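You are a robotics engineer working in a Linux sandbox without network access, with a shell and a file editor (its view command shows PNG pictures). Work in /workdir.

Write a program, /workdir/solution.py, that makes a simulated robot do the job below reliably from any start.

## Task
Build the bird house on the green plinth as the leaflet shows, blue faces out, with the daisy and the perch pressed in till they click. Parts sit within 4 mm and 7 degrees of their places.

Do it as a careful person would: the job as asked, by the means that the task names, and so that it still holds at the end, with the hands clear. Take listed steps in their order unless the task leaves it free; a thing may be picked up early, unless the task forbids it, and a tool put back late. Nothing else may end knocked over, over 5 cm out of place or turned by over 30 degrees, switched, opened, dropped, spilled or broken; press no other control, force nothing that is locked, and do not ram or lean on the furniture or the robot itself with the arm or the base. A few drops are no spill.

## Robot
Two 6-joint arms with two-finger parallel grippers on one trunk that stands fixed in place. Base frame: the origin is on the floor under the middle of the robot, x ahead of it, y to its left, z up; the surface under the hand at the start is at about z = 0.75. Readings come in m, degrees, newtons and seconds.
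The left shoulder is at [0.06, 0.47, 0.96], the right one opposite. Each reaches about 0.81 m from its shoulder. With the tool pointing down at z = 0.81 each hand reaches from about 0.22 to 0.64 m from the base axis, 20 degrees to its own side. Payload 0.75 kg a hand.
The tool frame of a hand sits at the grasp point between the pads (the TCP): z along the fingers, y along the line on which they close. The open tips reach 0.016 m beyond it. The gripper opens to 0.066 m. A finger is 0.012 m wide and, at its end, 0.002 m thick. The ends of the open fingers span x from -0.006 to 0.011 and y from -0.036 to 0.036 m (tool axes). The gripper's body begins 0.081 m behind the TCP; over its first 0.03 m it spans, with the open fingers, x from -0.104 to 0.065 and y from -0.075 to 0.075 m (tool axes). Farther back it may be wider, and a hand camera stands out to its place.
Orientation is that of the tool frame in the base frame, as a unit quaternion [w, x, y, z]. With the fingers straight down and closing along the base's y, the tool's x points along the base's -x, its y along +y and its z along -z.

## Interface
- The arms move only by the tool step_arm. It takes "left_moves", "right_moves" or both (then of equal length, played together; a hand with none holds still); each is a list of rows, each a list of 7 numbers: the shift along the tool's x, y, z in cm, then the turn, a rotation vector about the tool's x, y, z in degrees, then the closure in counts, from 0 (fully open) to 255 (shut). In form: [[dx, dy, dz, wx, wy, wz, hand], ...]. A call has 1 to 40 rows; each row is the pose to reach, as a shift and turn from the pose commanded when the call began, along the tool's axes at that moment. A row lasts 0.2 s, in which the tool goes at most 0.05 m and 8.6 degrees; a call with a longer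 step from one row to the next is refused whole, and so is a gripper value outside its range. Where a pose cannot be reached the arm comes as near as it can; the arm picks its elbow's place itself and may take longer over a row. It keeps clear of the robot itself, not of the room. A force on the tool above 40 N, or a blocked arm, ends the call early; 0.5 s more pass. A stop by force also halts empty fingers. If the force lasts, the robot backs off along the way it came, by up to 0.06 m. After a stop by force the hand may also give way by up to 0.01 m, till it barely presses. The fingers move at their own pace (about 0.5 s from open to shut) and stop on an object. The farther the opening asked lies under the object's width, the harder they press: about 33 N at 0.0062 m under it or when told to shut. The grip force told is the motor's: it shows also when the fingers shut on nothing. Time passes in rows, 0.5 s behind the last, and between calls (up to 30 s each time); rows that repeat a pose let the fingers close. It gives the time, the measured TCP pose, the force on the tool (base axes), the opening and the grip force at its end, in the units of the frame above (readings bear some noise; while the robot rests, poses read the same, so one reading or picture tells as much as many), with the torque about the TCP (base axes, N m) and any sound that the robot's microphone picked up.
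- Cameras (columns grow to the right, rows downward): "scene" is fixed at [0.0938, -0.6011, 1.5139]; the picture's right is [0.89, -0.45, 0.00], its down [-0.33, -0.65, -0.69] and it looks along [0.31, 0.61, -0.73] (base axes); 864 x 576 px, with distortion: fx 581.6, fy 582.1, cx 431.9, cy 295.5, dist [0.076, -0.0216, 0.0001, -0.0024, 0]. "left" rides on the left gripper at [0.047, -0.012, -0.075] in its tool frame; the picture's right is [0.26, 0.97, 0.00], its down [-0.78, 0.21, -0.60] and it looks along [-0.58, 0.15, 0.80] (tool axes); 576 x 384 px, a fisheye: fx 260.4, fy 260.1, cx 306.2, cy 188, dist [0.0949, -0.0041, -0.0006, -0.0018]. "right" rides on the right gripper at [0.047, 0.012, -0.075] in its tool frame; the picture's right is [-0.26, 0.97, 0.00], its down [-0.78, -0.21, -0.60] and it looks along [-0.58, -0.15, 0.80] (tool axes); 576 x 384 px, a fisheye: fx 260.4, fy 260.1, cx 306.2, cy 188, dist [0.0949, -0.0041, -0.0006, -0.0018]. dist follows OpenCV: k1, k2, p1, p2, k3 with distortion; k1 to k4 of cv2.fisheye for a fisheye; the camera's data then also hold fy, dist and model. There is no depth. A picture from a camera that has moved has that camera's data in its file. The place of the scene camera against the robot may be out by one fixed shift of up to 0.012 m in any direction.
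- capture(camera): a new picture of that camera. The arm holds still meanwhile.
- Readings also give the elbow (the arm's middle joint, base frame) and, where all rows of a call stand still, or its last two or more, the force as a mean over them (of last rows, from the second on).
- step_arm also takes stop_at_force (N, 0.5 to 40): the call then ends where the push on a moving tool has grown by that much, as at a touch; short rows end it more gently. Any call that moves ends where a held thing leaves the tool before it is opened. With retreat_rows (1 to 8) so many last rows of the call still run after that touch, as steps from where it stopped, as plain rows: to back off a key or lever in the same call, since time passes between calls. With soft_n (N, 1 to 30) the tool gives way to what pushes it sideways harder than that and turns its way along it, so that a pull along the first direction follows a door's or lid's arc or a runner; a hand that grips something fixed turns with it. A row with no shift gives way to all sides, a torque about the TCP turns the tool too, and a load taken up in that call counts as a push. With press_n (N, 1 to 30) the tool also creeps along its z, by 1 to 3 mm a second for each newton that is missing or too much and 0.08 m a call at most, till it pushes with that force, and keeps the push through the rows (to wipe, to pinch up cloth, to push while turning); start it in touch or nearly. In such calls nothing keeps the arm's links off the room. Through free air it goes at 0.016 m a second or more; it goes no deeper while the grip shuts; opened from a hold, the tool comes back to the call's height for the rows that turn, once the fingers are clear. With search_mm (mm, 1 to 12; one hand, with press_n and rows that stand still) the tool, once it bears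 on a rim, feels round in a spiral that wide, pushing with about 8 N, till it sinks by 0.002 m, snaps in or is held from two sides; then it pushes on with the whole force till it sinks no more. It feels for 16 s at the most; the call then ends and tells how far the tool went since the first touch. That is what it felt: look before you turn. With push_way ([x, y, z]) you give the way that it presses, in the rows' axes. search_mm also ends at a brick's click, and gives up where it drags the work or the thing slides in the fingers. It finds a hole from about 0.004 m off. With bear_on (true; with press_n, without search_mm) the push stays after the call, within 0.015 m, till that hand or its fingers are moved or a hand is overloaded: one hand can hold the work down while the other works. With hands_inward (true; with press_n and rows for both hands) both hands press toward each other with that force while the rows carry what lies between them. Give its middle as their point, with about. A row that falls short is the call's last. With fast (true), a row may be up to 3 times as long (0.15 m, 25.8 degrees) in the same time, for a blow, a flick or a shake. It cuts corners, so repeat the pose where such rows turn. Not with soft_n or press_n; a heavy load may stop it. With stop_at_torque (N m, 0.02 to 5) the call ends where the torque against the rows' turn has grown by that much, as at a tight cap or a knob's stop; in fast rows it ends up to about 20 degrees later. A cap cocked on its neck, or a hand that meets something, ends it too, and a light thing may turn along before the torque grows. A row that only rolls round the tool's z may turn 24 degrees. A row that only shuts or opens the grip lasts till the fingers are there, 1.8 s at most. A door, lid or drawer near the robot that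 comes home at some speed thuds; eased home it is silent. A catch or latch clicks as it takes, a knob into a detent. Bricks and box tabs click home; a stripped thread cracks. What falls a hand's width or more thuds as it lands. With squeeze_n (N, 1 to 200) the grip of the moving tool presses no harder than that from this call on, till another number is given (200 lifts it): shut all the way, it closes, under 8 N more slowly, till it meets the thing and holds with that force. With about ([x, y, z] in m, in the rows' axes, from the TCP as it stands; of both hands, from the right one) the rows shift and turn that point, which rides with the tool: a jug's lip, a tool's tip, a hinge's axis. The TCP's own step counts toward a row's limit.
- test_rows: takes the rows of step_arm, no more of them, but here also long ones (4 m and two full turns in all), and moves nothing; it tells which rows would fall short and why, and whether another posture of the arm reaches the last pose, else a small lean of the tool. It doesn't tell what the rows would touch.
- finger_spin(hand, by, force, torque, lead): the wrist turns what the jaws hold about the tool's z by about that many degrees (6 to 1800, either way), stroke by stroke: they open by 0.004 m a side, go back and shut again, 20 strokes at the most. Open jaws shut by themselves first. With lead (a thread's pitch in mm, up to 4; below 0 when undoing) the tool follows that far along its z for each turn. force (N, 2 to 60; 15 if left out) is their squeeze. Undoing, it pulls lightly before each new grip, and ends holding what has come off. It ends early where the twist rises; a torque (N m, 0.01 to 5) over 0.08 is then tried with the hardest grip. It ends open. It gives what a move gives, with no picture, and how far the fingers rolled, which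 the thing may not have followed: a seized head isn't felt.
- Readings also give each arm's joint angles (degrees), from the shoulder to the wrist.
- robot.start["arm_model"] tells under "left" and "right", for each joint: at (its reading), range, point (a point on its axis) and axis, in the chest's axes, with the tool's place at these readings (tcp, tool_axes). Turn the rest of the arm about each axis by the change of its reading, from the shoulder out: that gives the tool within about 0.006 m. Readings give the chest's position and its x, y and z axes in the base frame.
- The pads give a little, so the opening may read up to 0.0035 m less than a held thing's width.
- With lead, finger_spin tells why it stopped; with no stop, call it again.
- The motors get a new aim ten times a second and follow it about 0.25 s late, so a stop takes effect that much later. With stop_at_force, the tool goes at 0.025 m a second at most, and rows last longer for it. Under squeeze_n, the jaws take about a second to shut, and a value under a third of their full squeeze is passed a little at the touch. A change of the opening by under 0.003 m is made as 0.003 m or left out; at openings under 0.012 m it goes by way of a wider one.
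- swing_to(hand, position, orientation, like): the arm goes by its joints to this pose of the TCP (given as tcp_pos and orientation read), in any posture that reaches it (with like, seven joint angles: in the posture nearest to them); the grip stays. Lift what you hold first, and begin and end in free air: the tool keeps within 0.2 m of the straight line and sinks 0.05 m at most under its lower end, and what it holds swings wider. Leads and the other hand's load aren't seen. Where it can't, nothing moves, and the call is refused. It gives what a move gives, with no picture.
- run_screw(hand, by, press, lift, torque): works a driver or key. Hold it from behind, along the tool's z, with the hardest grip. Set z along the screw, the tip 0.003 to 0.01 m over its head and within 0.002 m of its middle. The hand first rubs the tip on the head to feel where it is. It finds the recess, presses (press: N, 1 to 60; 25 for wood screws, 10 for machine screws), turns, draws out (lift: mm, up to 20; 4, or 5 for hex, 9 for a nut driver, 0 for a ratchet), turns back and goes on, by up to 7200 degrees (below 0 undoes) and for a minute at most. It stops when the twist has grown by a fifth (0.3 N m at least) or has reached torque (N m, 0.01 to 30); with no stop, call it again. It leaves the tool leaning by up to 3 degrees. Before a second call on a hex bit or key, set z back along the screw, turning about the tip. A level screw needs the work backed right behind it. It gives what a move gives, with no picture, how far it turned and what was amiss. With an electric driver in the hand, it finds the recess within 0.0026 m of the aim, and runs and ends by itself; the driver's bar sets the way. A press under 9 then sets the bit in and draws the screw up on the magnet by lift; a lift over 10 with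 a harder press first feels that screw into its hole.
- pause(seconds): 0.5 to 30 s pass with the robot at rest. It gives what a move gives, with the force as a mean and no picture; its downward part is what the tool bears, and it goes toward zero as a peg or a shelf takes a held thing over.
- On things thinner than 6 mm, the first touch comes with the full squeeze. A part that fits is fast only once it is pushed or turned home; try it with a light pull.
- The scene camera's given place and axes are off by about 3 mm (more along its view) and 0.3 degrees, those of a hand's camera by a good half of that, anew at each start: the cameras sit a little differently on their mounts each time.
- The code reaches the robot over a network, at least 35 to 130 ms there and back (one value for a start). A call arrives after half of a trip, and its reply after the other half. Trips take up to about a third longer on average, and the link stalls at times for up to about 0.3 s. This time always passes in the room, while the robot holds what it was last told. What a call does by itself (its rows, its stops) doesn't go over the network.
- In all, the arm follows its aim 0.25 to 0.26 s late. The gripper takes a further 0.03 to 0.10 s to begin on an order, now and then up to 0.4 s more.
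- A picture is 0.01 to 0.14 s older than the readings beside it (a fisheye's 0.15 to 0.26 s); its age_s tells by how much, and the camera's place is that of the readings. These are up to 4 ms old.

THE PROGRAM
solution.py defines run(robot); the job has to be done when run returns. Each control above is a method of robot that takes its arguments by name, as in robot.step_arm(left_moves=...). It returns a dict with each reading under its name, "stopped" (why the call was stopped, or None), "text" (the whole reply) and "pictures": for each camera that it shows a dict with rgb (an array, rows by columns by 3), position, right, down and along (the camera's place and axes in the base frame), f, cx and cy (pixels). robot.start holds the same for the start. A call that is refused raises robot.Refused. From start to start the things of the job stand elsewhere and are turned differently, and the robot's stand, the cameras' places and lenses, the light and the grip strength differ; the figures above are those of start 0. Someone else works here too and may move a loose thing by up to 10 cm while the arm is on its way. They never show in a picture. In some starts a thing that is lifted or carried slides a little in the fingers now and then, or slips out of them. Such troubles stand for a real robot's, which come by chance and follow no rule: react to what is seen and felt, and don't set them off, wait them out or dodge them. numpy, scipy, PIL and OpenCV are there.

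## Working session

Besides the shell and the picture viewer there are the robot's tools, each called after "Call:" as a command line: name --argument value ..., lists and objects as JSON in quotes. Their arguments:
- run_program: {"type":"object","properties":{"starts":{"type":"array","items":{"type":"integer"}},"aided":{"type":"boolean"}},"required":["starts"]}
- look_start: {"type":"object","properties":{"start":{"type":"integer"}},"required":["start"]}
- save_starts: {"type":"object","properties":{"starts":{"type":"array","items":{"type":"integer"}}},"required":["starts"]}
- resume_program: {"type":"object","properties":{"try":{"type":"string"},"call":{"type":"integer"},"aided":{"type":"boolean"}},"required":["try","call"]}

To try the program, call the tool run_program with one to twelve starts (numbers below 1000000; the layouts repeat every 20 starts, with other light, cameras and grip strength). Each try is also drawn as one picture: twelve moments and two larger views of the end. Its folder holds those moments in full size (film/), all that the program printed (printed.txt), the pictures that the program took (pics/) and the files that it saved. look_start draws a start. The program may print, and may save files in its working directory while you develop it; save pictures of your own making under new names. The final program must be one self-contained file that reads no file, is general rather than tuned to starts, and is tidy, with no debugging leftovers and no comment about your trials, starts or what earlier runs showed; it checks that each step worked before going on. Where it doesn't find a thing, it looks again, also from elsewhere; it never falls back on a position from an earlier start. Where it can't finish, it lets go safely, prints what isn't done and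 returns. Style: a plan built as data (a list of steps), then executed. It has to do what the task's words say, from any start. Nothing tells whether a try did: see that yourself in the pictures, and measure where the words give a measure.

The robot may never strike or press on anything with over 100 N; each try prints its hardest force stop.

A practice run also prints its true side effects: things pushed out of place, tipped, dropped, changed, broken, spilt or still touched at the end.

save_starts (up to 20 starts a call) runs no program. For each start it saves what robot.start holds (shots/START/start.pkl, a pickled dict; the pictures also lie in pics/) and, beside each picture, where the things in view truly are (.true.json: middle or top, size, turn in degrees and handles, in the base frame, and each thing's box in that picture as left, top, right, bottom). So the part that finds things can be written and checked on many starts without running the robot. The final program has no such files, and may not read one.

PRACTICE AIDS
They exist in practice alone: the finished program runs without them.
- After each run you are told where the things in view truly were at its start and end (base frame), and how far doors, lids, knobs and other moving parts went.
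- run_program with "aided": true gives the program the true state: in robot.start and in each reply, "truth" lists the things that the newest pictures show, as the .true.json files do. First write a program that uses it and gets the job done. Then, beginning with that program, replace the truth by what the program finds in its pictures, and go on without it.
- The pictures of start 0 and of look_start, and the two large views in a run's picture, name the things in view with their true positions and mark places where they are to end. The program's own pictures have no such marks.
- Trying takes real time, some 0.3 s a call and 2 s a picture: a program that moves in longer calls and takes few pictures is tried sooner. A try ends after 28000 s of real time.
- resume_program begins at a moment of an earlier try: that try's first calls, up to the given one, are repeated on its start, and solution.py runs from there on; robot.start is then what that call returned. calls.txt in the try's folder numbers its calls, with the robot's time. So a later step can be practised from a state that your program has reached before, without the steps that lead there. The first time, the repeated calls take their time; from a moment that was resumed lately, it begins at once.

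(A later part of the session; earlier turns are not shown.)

View /workdir/tmp/a.jpg

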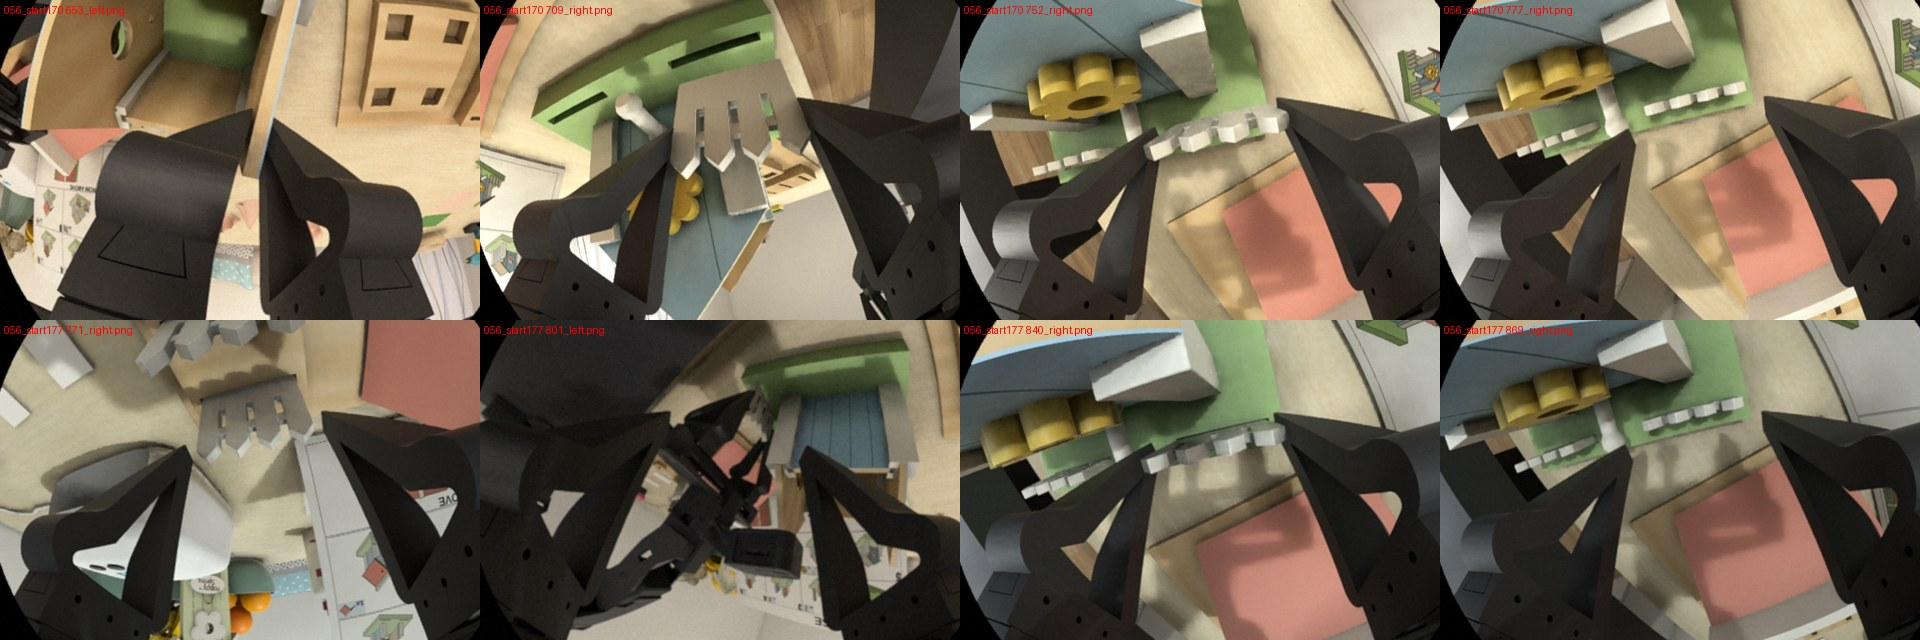

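```bash
cd /workdir && cat src/00* src/10* src/20* src/30*
```

```text
"""Builds the bird house on the green plinth.

Edge models of the parts are fitted to the hand cameras' pictures. One Kalman filter holds where
everything is, along with the arms' errors. Grasps, hand-overs and paths are planned against the
same models. The job itself is the list PLAN at the end of the file. Lengths are in metres, except
in the drawings of the parts, which are in millimetres.
"""
from contextlib import suppress
from copy import copy
from dataclasses import dataclass, replace
from itertools import permutations, product

import cv2
import numpy as np
from scipy.spatial import ConvexHull
from scipy.spatial.transform import Rotation

DEG = np.pi / 180
MM = 1e-3
X, Y, Z = np.eye(3)
SAME = np.eye(4)
TABLE_HEIGHT = 0.75


class Trouble(Exception):
    """A step did not work out."""


class Missing(Trouble):
    """A thing does not show where it was thought to be."""

    def __init__(self, thing):
        super().__init__(f"the {thing.kind} is not where it was")
        self.thing = thing


# A calculation may also fail, where a thing is not as it was modelled.
MISHAPS = (Trouble, ArithmeticError, LookupError, ValueError)
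# ---------------------------------------------------------------------------------------- geometry
# Poses are 4 x 4 matrices, twists are (shift, rotation vector). Both may come in stacks.

CROSS = np.cross(np.eye(3)[None], np.eye(3)[:, None]).reshape(3, 9)


def pose(rotation=np.eye(3), place=(0, 0, 0)):
    rotation, place = np.asarray(rotation), np.asarray(place)
    out = np.zeros(np.broadcast_shapes(rotation.shape[:-2], place.shape[:-1]) + (4, 4))
    out[..., :3, :3], out[..., :3, 3], out[..., 3, 3] = rotation, place, 1
    return out


def shift(place):
    return pose(place=place)


def turn(axis, angle=1.0, about=None):
    vector = np.asarray(axis) * np.asarray(angle, float)[..., None]
    cross, halves = (vector @ CROSS).reshape(vector.shape + (3,)), length(vector)[..., None, None] / np.pi
    out = pose(np.eye(3) + np.sinc(halves) * cross + np.sinc(halves / 2) ** 2 / 2 * cross @ cross)
    return out if about is None else shift(about) @ out @ shift(-np.asarray(about))


def inverse(T):
    back = np.swapaxes(T[..., :3, :3], -1, -2)
    return pose(back, -(back @ T[..., :3, 3:])[..., 0])


def carry(T, points):
    return points @ np.swapaxes(T[..., :3, :3], -1, -2) + T[..., None, :3, 3]


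def motion(twists):
    return shift(twists[..., :3]) @ turn(twists[..., 3:])


def twist(T):
    vector = Rotation.from_matrix(T[..., :3, :3].reshape(-1, 3, 3)).as_rotvec()
    return np.concatenate([T[..., :3, 3], vector.reshape(T.shape[:-2] + (3,))], -1)


def adjoint(T):
    out, R = np.zeros((6, 6)), T[:3, :3]
    out[:3, :3], out[:3, 3:], out[3:, 3:] = R, (T[:3, 3] @ CROSS).reshape(3, 3) @ R, R
    return out


def length(vectors):
    return np.sqrt(np.einsum("...i,...i", vectors, vectors))


def unit(vectors):
    return vectors / (length(vectors)[..., None] + 1e-12)


def apart(A, B, point=(0, 0, 0)):
    """How far a point of a body moves from pose A to pose B, and by what angle the body turns."""
    step = twist(shift(-np.asarray(point)) @ inverse(A) @ B @ shift(point))
    return length(step[..., :3]), length(step[..., 3:])


def between(A, B, steps):
    """The poses on the straight way from A to B, without A."""
    return A @ motion(np.linspace(0, 1, steps + 1)[1:, None] * twist(inverse(A) @ B))


def heading(T):
    return np.arctan2(T[1, 0], T[0, 0])


def wrapped(angle):
    return (angle + np.pi) % (2 * np.pi) - np.pi
# ------------------------------------------------------------------------------------------ shapes

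GREEN, BLUE, RED, YELLOW, WHITE, WOOD, BLACK = range(7)
SHARP, ROUNDED, STRIPE = range(3)
UPRIGHT = turn(X, 90 * DEG)


def rectangle(x, y, width, height):
    return np.array([[-1, -1], [1, -1], [1, 1], [-1, 1]]) * [width / 2, height / 2] + [x, y]


def arc(x, y, radius, degrees):
    angles = np.asarray(degrees) * DEG
    return np.c_[np.cos(angles), np.sin(angles)] * radius + [x, y]


def circle(x, y, radius, corners=20):
    return arc(x, y, radius, np.arange(corners) * 360 / corners)


def mirrored(half):
    """A whole outline from its right half, which is given from the bottom up."""
    return np.array(half + [(-x, y) for x, y in half[::-1] if x], float)


def level(outline, z):
    return np.c_[outline, np.full(len(outline), float(z))]


class Shape:
    """A rigid thing: edges and coloured spots to see it by, convex solids to keep clear of."""

    def __init__(self, spacing=8):
        self.spacing, self.round = spacing, False
        self.edges, self.spots, self.solids, self.skin = [], [], [], []

    def edge(self, frame, a, b, normal_1, normal_2, kind=SHARP):
        R = frame[:3, :3]
        self.edges.append((*carry(frame, np.array([a, b])), R @ normal_1, R @ normal_2, kind))

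    def spot(self, frame, points, normal, colour):
        self.spots += [(p, frame[:3, :3] @ normal, colour) for p in carry(frame, points)]

    def solid(self, corners):
        hull = ConvexHull(corners)
        self.solids.append(np.unique(hull.equations.round(5), axis=0) * [1, 1, 1, MM])
        for face in hull.points[hull.simplices]:
            n = int(length(face - np.roll(face, 1, 0)).max() / self.spacing * 2) + 1
            self.skin += [np.array([i, j, n - i - j]) @ face / n
                          for i in range(n + 1) for j in range(n + 1 - i)]
        self.skin = list(hull.points[hull.vertices]) + self.skin
        return self

    def block(self, outline, z0, z1, frame=SAME):
        return self.solid(carry(frame, np.r_[level(outline, z0), level(outline, z1)]))

    def prism(self, outline, z0, z1, colour, frame=SAME, top=None, pieces=None, sockets=(),
              holes=(), stripes=(), kind=SHARP):
        """An outline drawn out from z0 to z1. Pieces are convex outlines that fill it."""
        outline = np.array(outline, float)
        sides = np.roll(outline, -1, 0) - outline
        normals = unit(level(sides[:, ::-1] * [1, -1], 0))
        for i, (a, side) in enumerate(zip(outline, sides)):
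            self.edge(frame, [*a, z1], [*(a + side), z1], Z, normals[i])
            self.edge(frame, [*a, z0], [*(a + side), z0], -Z, normals[i])
            if np.cross(normals[i - 1], normals[i])[2] > 0:
                self.edge(frame, [*a, z0], [*a, z1], normals[i - 1], normals[i], kind)
            for u, z in product(self.stations(0, length(side)), self.stations(z0, z1)):
                self.spot(frame, level([a + unit(side) * u], z), normals[i], colour)
        for z, normal, paint, cuts in ((z1, Z, colour if top is None else top, [*sockets, *holes]),
                                       (z0, -Z, colour, holes)):
            for cut in cuts:
                for a, b in zip(cut, np.roll(cut, -1, 0)):
                    self.edge(frame, [*a, z], [*b, z], normal, normal)
            grid = product(*(self.stations(*span) for span in zip(outline.min(0), outline.max(0))))
            inner = [p for p in grid if cv2.pointPolygonTest(np.float32(outline), p, True) > 1.5
                     and all(cv2.pointPolygonTest(np.float32(c), p, True) < -2 for c in cuts)]
            self.spot(frame, level(np.reshape(inner, (-1, 2)), z), normal, paint)
        for a, b in stripes:
            self.edge(frame, [*a, z1], [*b, z1], Z, Z, STRIPE)
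        for piece in [outline] if pieces is None else pieces:
            self.block(piece, z0, z1, frame)
        return self

    def lathe(self, profile, colour, corners=16):
        """A profile of (radius, height) pairs, from the bottom up, turned about z."""
        profile, self.round = np.array(profile, float), True
        sides = np.diff(profile, axis=0)
        normals = unit(np.c_[sides[:, 1], 0 * sides[:, 1], -sides[:, 0]])
        points = np.insert(profile, 1, 0, axis=1)
        ahead, half = (turn(Z, k * np.pi / corners)[:3, :3] for k in (2, 1))
        for frame, k in product(turn(Z, np.arange(corners) * 2 * np.pi / corners), range(len(sides))):
            if sides[k, 1]:
                self.edge(frame, points[k], points[k + 1], half.T @ normals[k], half @ normals[k], ROUNDED)
                for u in self.stations(0, length(sides[k])):
                    self.spot(frame, points[k] + unit(points[[k + 1]] - points[k]) * u, normals[k], colour)
            if k and normals[k - 1] @ (points[k + 1] - points[k]) < 0:
                self.edge(frame, points[k], ahead @ points[k], half @ normals[k - 1], half @ normals[k], ROUNDED)
        return self

    def stations(self, start, end):
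        count = max(1, round((end - start) / self.spacing))
        return start + (np.arange(count) + 0.5) * (end - start) / count

    def done(self):
        """Turns the drawing into arrays in metres."""
        if self.edges:
            a, b, self.normal_1, self.normal_2, self.kind = map(np.array, zip(*self.edges))
            self.start, self.end = a * MM, b * MM
            spots, normals, colours = map(np.array, zip(*self.spots))
            bare = self.distance((spots + normals) * MM) > -0.5 * MM
            self.spots, self.spot_normals, self.colours = spots[bare] * MM, normals[bare], colours[bare]
            self.size = length(np.ptp(self.spots, axis=0)) / 2
        skin = np.array(self.skin)
        first = np.unique(np.round(skin / self.spacing), axis=0, return_index=True)[1]
        self.skin = skin[np.union1d(first, ConvexHull(skin).vertices)] * MM
        self.middle = (self.skin.min(0) + self.skin.max(0)) / 2
        self.radius = length(self.skin - self.middle).max()
        return self

    def joined(self, members):
        """This shape together with others, which are (shape, pose) pairs."""
        whole, members = copy(self), [(self, SAME), *members]
        for name in ("start", "end", "spots", "skin"):
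            setattr(whole, name, np.concatenate([carry(T, getattr(s, name)) for s, T in members]))
        for name in ("normal_1", "normal_2", "spot_normals"):
            setattr(whole, name, np.concatenate([getattr(s, name) @ T[:3, :3].T for s, T in members]))
        for name in ("kind", "colours"):
            setattr(whole, name, np.concatenate([getattr(s, name) for s, _ in members]))
        whole.solids = [planes @ inverse(T) for s, T in members for planes in s.solids]
        whole.radius = length(whole.skin - whole.middle).max()
        return whole

    def distance(self, points):
        """No more than the distance of points from the shape; below zero inside it."""
        return np.min([(points @ s[:, :3].T + s[:, 3]).max(-1) for s in self.solids], axis=0)

    def depth(self, origin, rays, grown=0.0):
        """At what multiple of each ray the shape is met first."""
        nearest = np.full(len(rays), np.inf)
        for planes in self.solids:
            height, slope = planes[:, :3] @ origin + planes[:, 3] - grown, rays @ planes[:, :3].T
            at = -height / np.where(slope == 0, 1e-12, slope)
            enter = np.where(slope < 0, at, 0).max(1)
            leave = np.where(slope < 0, np.inf, at).min(1)
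            nearest = np.where(np.maximum(enter, 0) < leave, np.minimum(nearest, enter), nearest)
        return nearest


SOCKETS = [(-50, 65), (50, 65), (-50, -35), (50, -35)]
SLOTS = [(-56, -71), (56, -71)]
POST_RACK = [(40, -40), (40, 40), (105, -40), (105, 40)]
PANEL_RACK = [(-80, -72), (-80, -24), (-80, 24), (-80, 72)]
FENCE_RACK = [(100, 5.5), (100, 58.5)]


def draw_post():
    outline = [(-11, -11), (11, -11), (11, -3.6), (6, -3.6), (6, 3.6), (11, 3.6), (11, 11),
               (3.6, 11), (3.6, 6), (-3.6, 6), (-3.6, 11), (-11, 11)]
    pieces = [rectangle(-2.5, -2.5, 17, 17), rectangle(0, -7.3, 22, 7.4),
              rectangle(-7.3, 0, 7.4, 22), rectangle(7.3, 7.3, 7.4, 7.4)]
    return Shape().prism(outline, 0, 115, WHITE, pieces=pieces)


def draw_wall():
    outline = mirrored([(40, 0), (43, 3), (43, 92), (40, 95)])
    stripes = [((x, 2), (x, 93)) for x in (-26, -8.7, 8.7, 26)]
    return Shape().prism(outline, -3, 3, WOOD, UPRIGHT, top=BLUE, stripes=stripes)


def draw_gable(holes, stripes):
    outline = mirrored([(43, 0), (43, 95), (61, 95), (0, 156)])
    pieces = [rectangle(0, 50, 86, 100), mirrored([(61, 95), (0, 156)])]
    return Shape().prism(outline, -3, 3, WOOD, UPRIGHT, top=BLUE, pieces=pieces, holes=holes,
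                         stripes=[((x, 2), (x, 150 - abs(x))) for x in stripes])


def draw_fence():
    outline = mirrored([(30, 0), (30, 54), (24, 60), (18, 54), (18, 47), (14, 47), (14, 54),
                        (8, 60), (2, 54), (2, 47)])
    picket = mirrored([(6, 0), (6, 54), (0, 60)])
    pieces = [rectangle(0, 23.5, 60, 47)] + [picket + [x, 0] for x in (-24, -8, 8, 24)]
    return Shape(6).prism(outline, -3, 3, WHITE, UPRIGHT, pieces=pieces,
                          holes=[rectangle(x, 33.5, 4, 15) for x in (-16, 0, 16)])


def draw_daisy():
    petals, bore = circle(0, 0, 19, 8), [circle(0, 0, 10.3)]
    outline = np.concatenate([arc(*petal, 8.1, 45 * i + np.linspace(-80, 80, 8)) for i, petal in enumerate(petals)])
    pieces = [petals] + [circle(*petal, 8, 8) for petal in petals]
    shape = Shape(5).prism(outline, 5, 17, YELLOW, pieces=pieces, holes=bore, kind=ROUNDED)
    return shape.prism(circle(0, 0, 13), 0, 5, YELLOW, holes=bore, kind=ROUNDED)


def draw_perch():
    profile = [(0, 0), (4, 0), (4, 5), (7.5, 5), (7.5, 8), (5.6, 9.5), (5.6, 36), (8, 40), (8, 45), (5, 49), (0, 49)]
    shape = Shape(5).lathe(profile, WHITE)
    for radius, z0, z1 in ((4, 0, 5), (7.5, 5, 8.5), (5.6, 8.5, 36)):
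        shape.block(circle(0, 0, radius, 8), z0, z1)
    return shape.solid(np.concatenate([level(circle(0, 0, r, 8), z) for r, z in profile[6:]]))


def draw_roof():
    slope = np.array([(74.5, 0.5), (78, 4), (0, 82), (0, 75)])
    shape = Shape(10).prism(mirrored([(0, 75), (74.5, 0.5), (78, 4), (0, 82)]), -74, 74, RED, UPRIGHT,
                            pieces=[slope, slope * [-1, 1]])
    return shape.prism(rectangle(0, 88, 14, 24), -76, 76, WHITE, UPRIGHT)


def draw_boards():
    left = Shape(20).prism(rectangle(0, 0, 300, 210), 0, 9, WOOD)
    left.prism(rectangle(-80, 0, 110, 176), 9, 31, WOOD).prism(rectangle(72.5, 0, 109, 124), 9, 27, WOOD)
    right = Shape(20).prism(rectangle(0, 0, 300, 210), 0, 9, WOOD).prism(rectangle(100, 31, 76, 86), 9, 23, WOOD)
    right.prism(rectangle(120, -66, 28, 28), 9, 21, WOOD, sockets=[circle(120, -66, 4.6, 12)])
    return left, right


def draw_plinth():
    sockets = [rectangle(*at, 22.3, 22.3) for at in SOCKETS] + [rectangle(*at, 60.4, 6.4) for at in SLOTS]
    return Shape(14).prism(rectangle(0, 0, 190, 170), 0, 26, GREEN, sockets=sockets)


def draw_leaflet():
    leaflet = Shape(30).prism(rectangle(0, 148.5, 420, 297), -3, 0, WHITE, shift(-96 * Y) @ turn(X, 63 * DEG))
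    return leaflet.solid(np.array([(x, y, z) for x in (-210, 210) for y, z in ((-104, 0), (96, 0), (38, 258))]))


def draw_lamp():
    """The lamp is known by its display and its two keys."""
    def rounded(width, depth, radius):
< truncated 27 characters >(0, 0, width - 2 * radius, depth - 2 * radius)
        return np.concatenate([arc(*at, radius, 90 * i + np.array([180, 210, 240, 270])) for i, at in enumerate(corners)])

    marks = [rectangle(0, -8, 30, 16), circle(-15, -43, 9.3, 12), circle(15, -43, 9.3, 12)]
    lamp = Shape(30).solid(np.r_[level(rounded(224, 196, 45), 0), level(rounded(216, 192, 45), 70),
                                 level(rounded(184, 170, 35), 99)])
    for mark in marks:
        for a, b in zip(mark, np.roll(mark, -1, 0)):
            lamp.edge(SAME, [*a, 99], [*b, 99], Z, Z)
        lamp.spot(SAME, level(0.3 * mark.mean(0) + 0.7 * mark, 99), Z, BLACK)
    lamp.spot(SAME, level(circle(0, -30, 45, 24), 99), Z, WHITE)
    return lamp


SHAPES = {name: shape.done() for name, shape in {
    "plinth": draw_plinth(),
    "post": draw_post(),
    "wall": draw_wall(),
    "plain gable": draw_gable([], (-26, -8.7, 8.7, 26)),
    "drilled gable": draw_gable([circle(0, 70, 13.7), circle(0, 25, 4.4, 12)], (-26, 26)),
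    "fence": draw_fence(),
    "daisy": draw_daisy(),
    "perch": draw_perch(),
    "roof": draw_roof(),
    "leaflet": draw_leaflet(),
    "lamp": draw_lamp(),
    **dict(zip(("left board", "right board"), draw_boards())),
}.items()}
# ------------------------------------------------------------------------------------------ vision

# Each paint's mean and spread of (log red/green, log blue/green), under neutral light.
PAINTS = {GREEN: (-0.10, -0.43, 0.08, 0.16), BLUE: (-0.09, 0.0, 0.08, 0.10), RED: (0.50, -0.20, 0.14, 0.10),
          YELLOW: (0.20, -1.05, 0.10, 0.32), WHITE: (0.08, -0.13, 0.07, 0.10), WOOD: (0.22, -0.35, 0.08, 0.12)}
TABLE_HUE = (0.10, -0.21)
TONES = np.float32([[0.33, 0.33, 0.33], [0.9, -0.9, 0], [0.45, 0.45, -0.9]])
IMAGE_CIRCLE = 298


def camera_reading(picture):
    u, _, v = np.linalg.svd(np.c_[picture["right"], picture["down"], picture["along"]])
    return pose(u @ v, picture["position"])


@dataclass
class Match:
    """A shape fitted to a picture: its pose before the camera, and how well the picture bears it out."""
    pose: np.ndarray
    information: np.ndarray
    gradient: np.ndarray
    edges: int
    edge_share: float
    colour_share: float
    score: float

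    @property
    def good(self):
        plain = self.edges > 35 and self.edge_share > 0.72
        return plain or (self.edges >= 15 and self.edge_share > 0.5 and self.colour_share > np.clip(1.05 - self.edge_share, 0.2, 0.4))


class View:
    """One picture of a hand's fisheye camera. All poses here are in the camera's frame.

    The cast is the light's hue. If it is not known, the picture is taken to be mostly table top.
    """

    def __init__(self, picture, cast=None):
        self.picture, self.rgb = picture, picture["rgb"].astype(np.float32)
        self.size = np.array(self.rgb.shape[1::-1])
        self.focal = np.array([picture["f"], picture["fy"]])
        self.centre = np.array([picture["cx"], picture["cy"]])
        self.lens = np.array(picture["dist"], float)
        self.tones = self.rgb @ TONES.T
        logs = np.log(cv2.GaussianBlur(self.rgb, (0, 0), 1) + 4)
        self.hues = logs[..., [0, 2]] - logs[..., [1]]
        lit = (self.rgb.min(-1) > 80) & (self.rgb.max(-1) < 253)
        self.cast = cast = np.median(self.hues[lit], axis=0) - TABLE_HUE if cast is None else cast
        self.paints = np.array([np.exp(-0.5 * (((self.hues - cast - p[:2]) / p[2:]) ** 2).sum(-1) / 2.5)
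                                for p in map(np.float32, PAINTS.values())], np.float32) * (self.rgb.max(-1) > 55)
        self.paints = np.r_[self.paints, [np.clip(1.6 - self.rgb.max(-1) / 150, 0, 1)]]
        self.slopes = None

    def project(self, points):
        radius = np.hypot(points[..., 0], points[..., 1]) + 1e-9
        angle = np.minimum(np.arctan2(radius, points[..., 2]), 1.5)
        bent = angle * np.polyval([*self.lens[::-1], 1], angle * angle)
        return points[..., :2] * (bent / radius)[..., None] * self.focal + self.centre

    def rays(self, pixels):
        plane = (pixels - self.centre) / self.focal
        angles = np.linspace(0, 1.5, 300)
        angle = np.interp(length(plane), angles * np.polyval([*self.lens[::-1], 1], angles ** 2), angles)
        return np.concatenate([unit(plane) * np.sin(angle)[..., None], np.cos(angle)[..., None]], -1)

    def shows(self, pixels):
        framed = ((pixels > 3) & (pixels < self.size - 4)).all(-1)
        return framed & (length(pixels - self.centre) < IMAGE_CIRCLE)

    def cells(self, pixels):
        u, v = np.moveaxis(np.clip(np.rint(pixels).astype(int), 0, self.size - 1), -1, 0)
        return v, u

    def visible(self, points, screens):
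        """Which points show in the picture. Screens are (shape, pose, growth) of what may hide them."""
        clear = self.shows(self.project(points))
        for shape, M, grown in screens:
            local = inverse(M)
            which = np.nonzero(clear)[0]
            rays, middle = points[which], carry(M, shape.middle[None])[0]
            nearest = rays * np.clip(rays @ middle / (rays * rays).sum(1), 0, 1)[:, None]
            which = which[length(nearest - middle) < shape.radius + grown]
            if len(which):
                clear[which] = shape.depth(local[:3, 3], points[which] @ local[:3, :3].T, grown) > 1
        return clear

    def outline(self, shape, M, screens, gap=4):
        """Points on the visible edges, `gap` pixels apart, and the edges that they lie on."""
        toward = unit(inverse(M)[:3, 3] - (shape.start + shape.end) / 2)
        facing_1, facing_2 = (shape.normal_1 * toward).sum(1), (shape.normal_2 * toward).sum(1)
        rim = (facing_1 > 0) != (facing_2 > 0)
        crease = (np.minimum(facing_1, facing_2) > 0.12) & (shape.kind != ROUNDED)
        span = length(self.project(carry(M, shape.start)) - self.project(carry(M, shape.end))).clip(0, 600)
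        counts = np.diff(np.floor(np.cumsum(span * (rim | crease)) / gap), prepend=0).astype(int)
        edges = np.repeat(np.arange(len(counts)), counts)
        part = (np.arange(len(edges)) - (np.cumsum(counts) - counts)[edges] + 0.5) / counts[edges]
        points = shape.start[edges] + (shape.end - shape.start)[edges] * part[:, None]
        seen = self.visible(carry(M, points), screens + [(shape, M, -0.3 * MM)])
        return points[seen], edges[seen]

    def patches(self, shape, M, screens):
        """The visible spots' pixels and paints."""
        front = (unit(inverse(M)[:3, 3] - shape.spots) * shape.spot_normals).sum(1) > 0.2
        points = carry(M, shape.spots[front])
        seen = self.visible(points, screens + [(shape, M, -0.3 * MM)])
        return self.cells(self.project(points[seen])), shape.colours[front][seen]

    def offsets(self, pixels, normals, stripe, reach):
        """How far along its normal each point lies from the likeliest edge, and that edge's weight."""
        steps = np.arange(-np.ceil(reach) - 2, np.ceil(reach) + 2.1, 0.5)
        profile = 0
        for side in (-1.3, 0, 1.3):
            grid = (pixels + side * normals[:, ::-1] * [1, -1])[:, None] + steps[:, None] * normals[:, None]
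            profile = profile + cv2.remap(self.tones, np.float32(grid), None, cv2.INTER_LINEAR,
                                          borderMode=cv2.BORDER_REPLICATE) / 3
        slope = length(profile[:, 5:-1] + profile[:, 4:-2] - profile[:, 2:-4] - profile[:, 1:-5]) / 2
        groove = profile[:, :-6, 0] + profile[:, 6:, 0] - 2 * profile[:, 3:-3, 0]
        strength = np.where(stripe[:, None], groove, slope)
        before, here, after, steps = strength[:, :-2], strength[:, 1:-1], strength[:, 2:], steps[4:-4]
        peaks = (here > before) & (here >= after) & (here > 5)
        liking = peaks * np.minimum(here, 25) * np.exp(-(steps / reach) ** 2)
        best = np.arange(len(pixels)), liking.argmax(1)
        bend = np.minimum(before[best] - 2 * here[best] + after[best], -1e-6)
        offset = steps[best[1]] + 0.25 * (before[best] - after[best]) / bend
        return offset * peaks[best], np.minimum(here[best] / 20, 1) * peaks[best]

    def fit(self, shape, M, expected, covariance, screens, reaches, gap=4):
        """Moves a shape from pose M onto the picture's edges, weighing what was expected of it."""
        prior = np.linalg.inv(covariance)
        for reach in reaches:
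            points, edges = self.outline(shape, M, screens, gap)
            if len(points) < 8:
                return Match(M, 0 * prior, np.zeros(6), len(points), 0, 0, 0)
            pixels = self.project(carry(M, points))
            moves = np.stack([self.project(carry(M, points + 1e-5 * e)) - pixels for e in (X, Y, Z)], -1) / 1e-5
            along = unit((moves @ (shape.end - shape.start)[edges, :, None])[..., 0])
            normals = along[:, ::-1] * [1, -1]
            across = (normals[:, None] @ moves)[:, 0]
            rows = np.c_[across, np.cross(points, across) * [1, 1, not shape.round]]
            offset, weight = self.offsets(pixels, normals, shape.kind[edges] == STRIPE, reach)
            shared = 0.15 ** 2 + (0.08 * MM * length(across)) ** 2
            alike = len(edges) / 2 if shape.size < 0.04 else np.bincount(edges)[edges]
            weight = weight / (0.35 ** 2 + alike * shared)
            astray, step = twist(inverse(expected) @ M), np.zeros(6)
            for tolerance in reach * np.array([0.8, 0.4, 0.25, 0.25]):
                trust = weight / (1 + ((offset - rows @ step) / tolerance) ** 2) ** 2
                information, gradient = rows.T @ (rows * trust[:, None]), rows.T @ (trust * offset)
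                step = np.linalg.solve(information + prior, gradient - prior @ astray)
            M = M @ motion(step)
        hits = (weight > 0) * np.exp(-((offset - rows @ step) / 1.1) ** 4)
        share = np.average(hits, weights=np.bincount(edges)[edges] ** -0.5)
        cells, colours = self.patches(shape, M, screens)
        colour = self.paints[(colours, *cells)].mean() if len(colours) >= 3 else 0.5
        astray = twist(inverse(expected) @ M)
        score = (share + 0.6 * colour - 0.75) * np.sqrt(len(hits)) - 0.03 * astray @ prior @ astray
        return Match(M, information, gradient - information @ step, len(hits), share, colour, score)

    def depth_map(self, screens):
        """The distance to the nearest screen, for every fourth pixel."""
        grid = np.stack(np.meshgrid(*(np.arange(2, n, 4.0) for n in self.size)), -1)
        rays = self.rays(grid).reshape(-1, 3)
        depth = np.where(self.shows(grid).ravel(), np.inf, 0)
        for shape, M, grown in screens:
            local, middle = inverse(M), carry(M, shape.middle[None])[0]
            near = length(rays * np.maximum(rays @ middle, 0)[:, None] - middle) < shape.radius + grown
            met = shape.depth(local[:3, 3], rays[near] @ local[:3, :3].T, grown)
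            depth[near] = np.minimum(depth[near], met)
        return depth.reshape(grid.shape[:2])

    def edge_maps(self):
        """For eight directions, how plainly an edge runs across that direction near each pixel."""
        if self.slopes is None:
            smooth = cv2.GaussianBlur(self.tones, (0, 0), 1)
            dx, dy = cv2.Sobel(smooth, -1, 1, 0) / 4, cv2.Sobel(smooth, -1, 0, 1) / 4
            slopes = np.array([length(dx * c + dy * s) for c, s in np.float32(circle(0, 0, 1, 16)[:8])])
            top = slopes.max(0) + 1e-3
            self.slopes = np.array([cv2.GaussianBlur((s / top) ** 6 * np.minimum(top / 15, 1), (0, 0), 1.5)
                                    for s in slopes])
            self.slopes -= 0.5 * self.slopes.mean(0)
        return self.slopes

    def rate(self, shape, poses, depth, spots, marks):
        """A quick score for each of many poses, from so many of the spots and edges that face the camera."""
        eyes = inverse(poses)[:, :3, 3]

        def facing(points, normals):
            return eyes @ normals.T > (points * normals).sum(1)

        def drawn(weights, count):
            total = np.cumsum(weights + 1e-9).reshape(weights.shape)
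            aims = total[:, -1:] - (weights + 1e-9).sum(1, keepdims=True) * (np.arange(count) + 0.5) / count
            return np.searchsorted(total.ravel(), aims) % weights.shape[1]

        def look_up(points):
            points = carry(poses, points).astype(np.float32)
            pixels = self.project(points)
            v, u = self.cells(pixels)
            return pixels, (v, u), self.shows(pixels) & (length(points) < depth[v // 4, u // 4] + 4 * MM)

        some = np.random.default_rng(0).permutation(len(shape.spots))[:4 * spots]
        pick = some[drawn(facing(shape.spots[some], shape.spot_normals[some]), spots)]
        _, cells, seen = look_up(shape.spots[pick])
        score = np.where(seen, self.paints[(shape.colours[pick], *cells)], 0.4).mean(1)
        if not marks:
            return score
        spans = shape.end - shape.start
        one, two = facing(shape.start, shape.normal_1), facing(shape.start, shape.normal_2)
        pick = drawn(((one != two) + 0.5 * (one & two & (shape.kind == SHARP))) * np.sqrt(length(spans)), marks)
        points = shape.start[pick] + spans[pick] * (np.arange(marks)[:, None] * 0.618 % 0.8 + 0.1)
        pixels, cells, seen = look_up(points)
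        along = look_up(points + 3e-4 * unit(spans)[pick])[0] - pixels
        direction = np.rint(np.arctan2(along[..., 0], -along[..., 1]) * 8 / np.pi).astype(int) % 8
        return 0.6 * score + 1.5 * np.where(seen, self.edge_maps()[(direction, *cells)], 0.1).mean(1)


def shortlist(shape, poses, sights, count, gap, scatter=None):
    """The best few of many poses, a gap apart from one another. A sight is (view, base in camera, screens).

    Scatter takes poses and gives others near them, by which the best ones are bettered.
    """
    depths = [view.depth_map(screens) for view, _, screens in sights]

    def scores(poses, *effort):
        return np.concatenate([sum(view.rate(shape, eye @ chunk, depth, *effort) for (view, eye, _), depth in zip(sights, depths))
                               for chunk in np.array_split(poses, len(poses) // 2000 + 1)])

    while len(poses) > 2500:
        marks = min(60, 800000 // len(poses))
        ranking = np.argsort(-scores(poses, max(6, marks // 2), marks * (marks >= 8)))
        poses = poses[ranking[:min(70000, len(poses) // 5)]]
    poses = poses[np.argsort(-scores(poses, 40, 80))]
    corners = carry(poses, shape.middle + 0.6 * shape.size * np.r_[np.eye(3), -np.eye(3)])
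    chosen = []
    while len(poses) and len(chosen) < count:
        chosen.append(poses[0])
        other = length(corners - corners[0]).max(1) > gap
        poses, corners = poses[other], corners[other]
    chosen = np.array(chosen)
    for _ in range(2 if scatter else 0):
        near = np.concatenate([chosen[:, None], scatter(np.repeat(chosen, 60, 0)).reshape(-1, 60, 4, 4)], 1)
        chosen = near[np.arange(len(near)), scores(near.reshape(-1, 4, 4), 24, 60).reshape(len(near), -1).argmax(1)]
    return chosen
```

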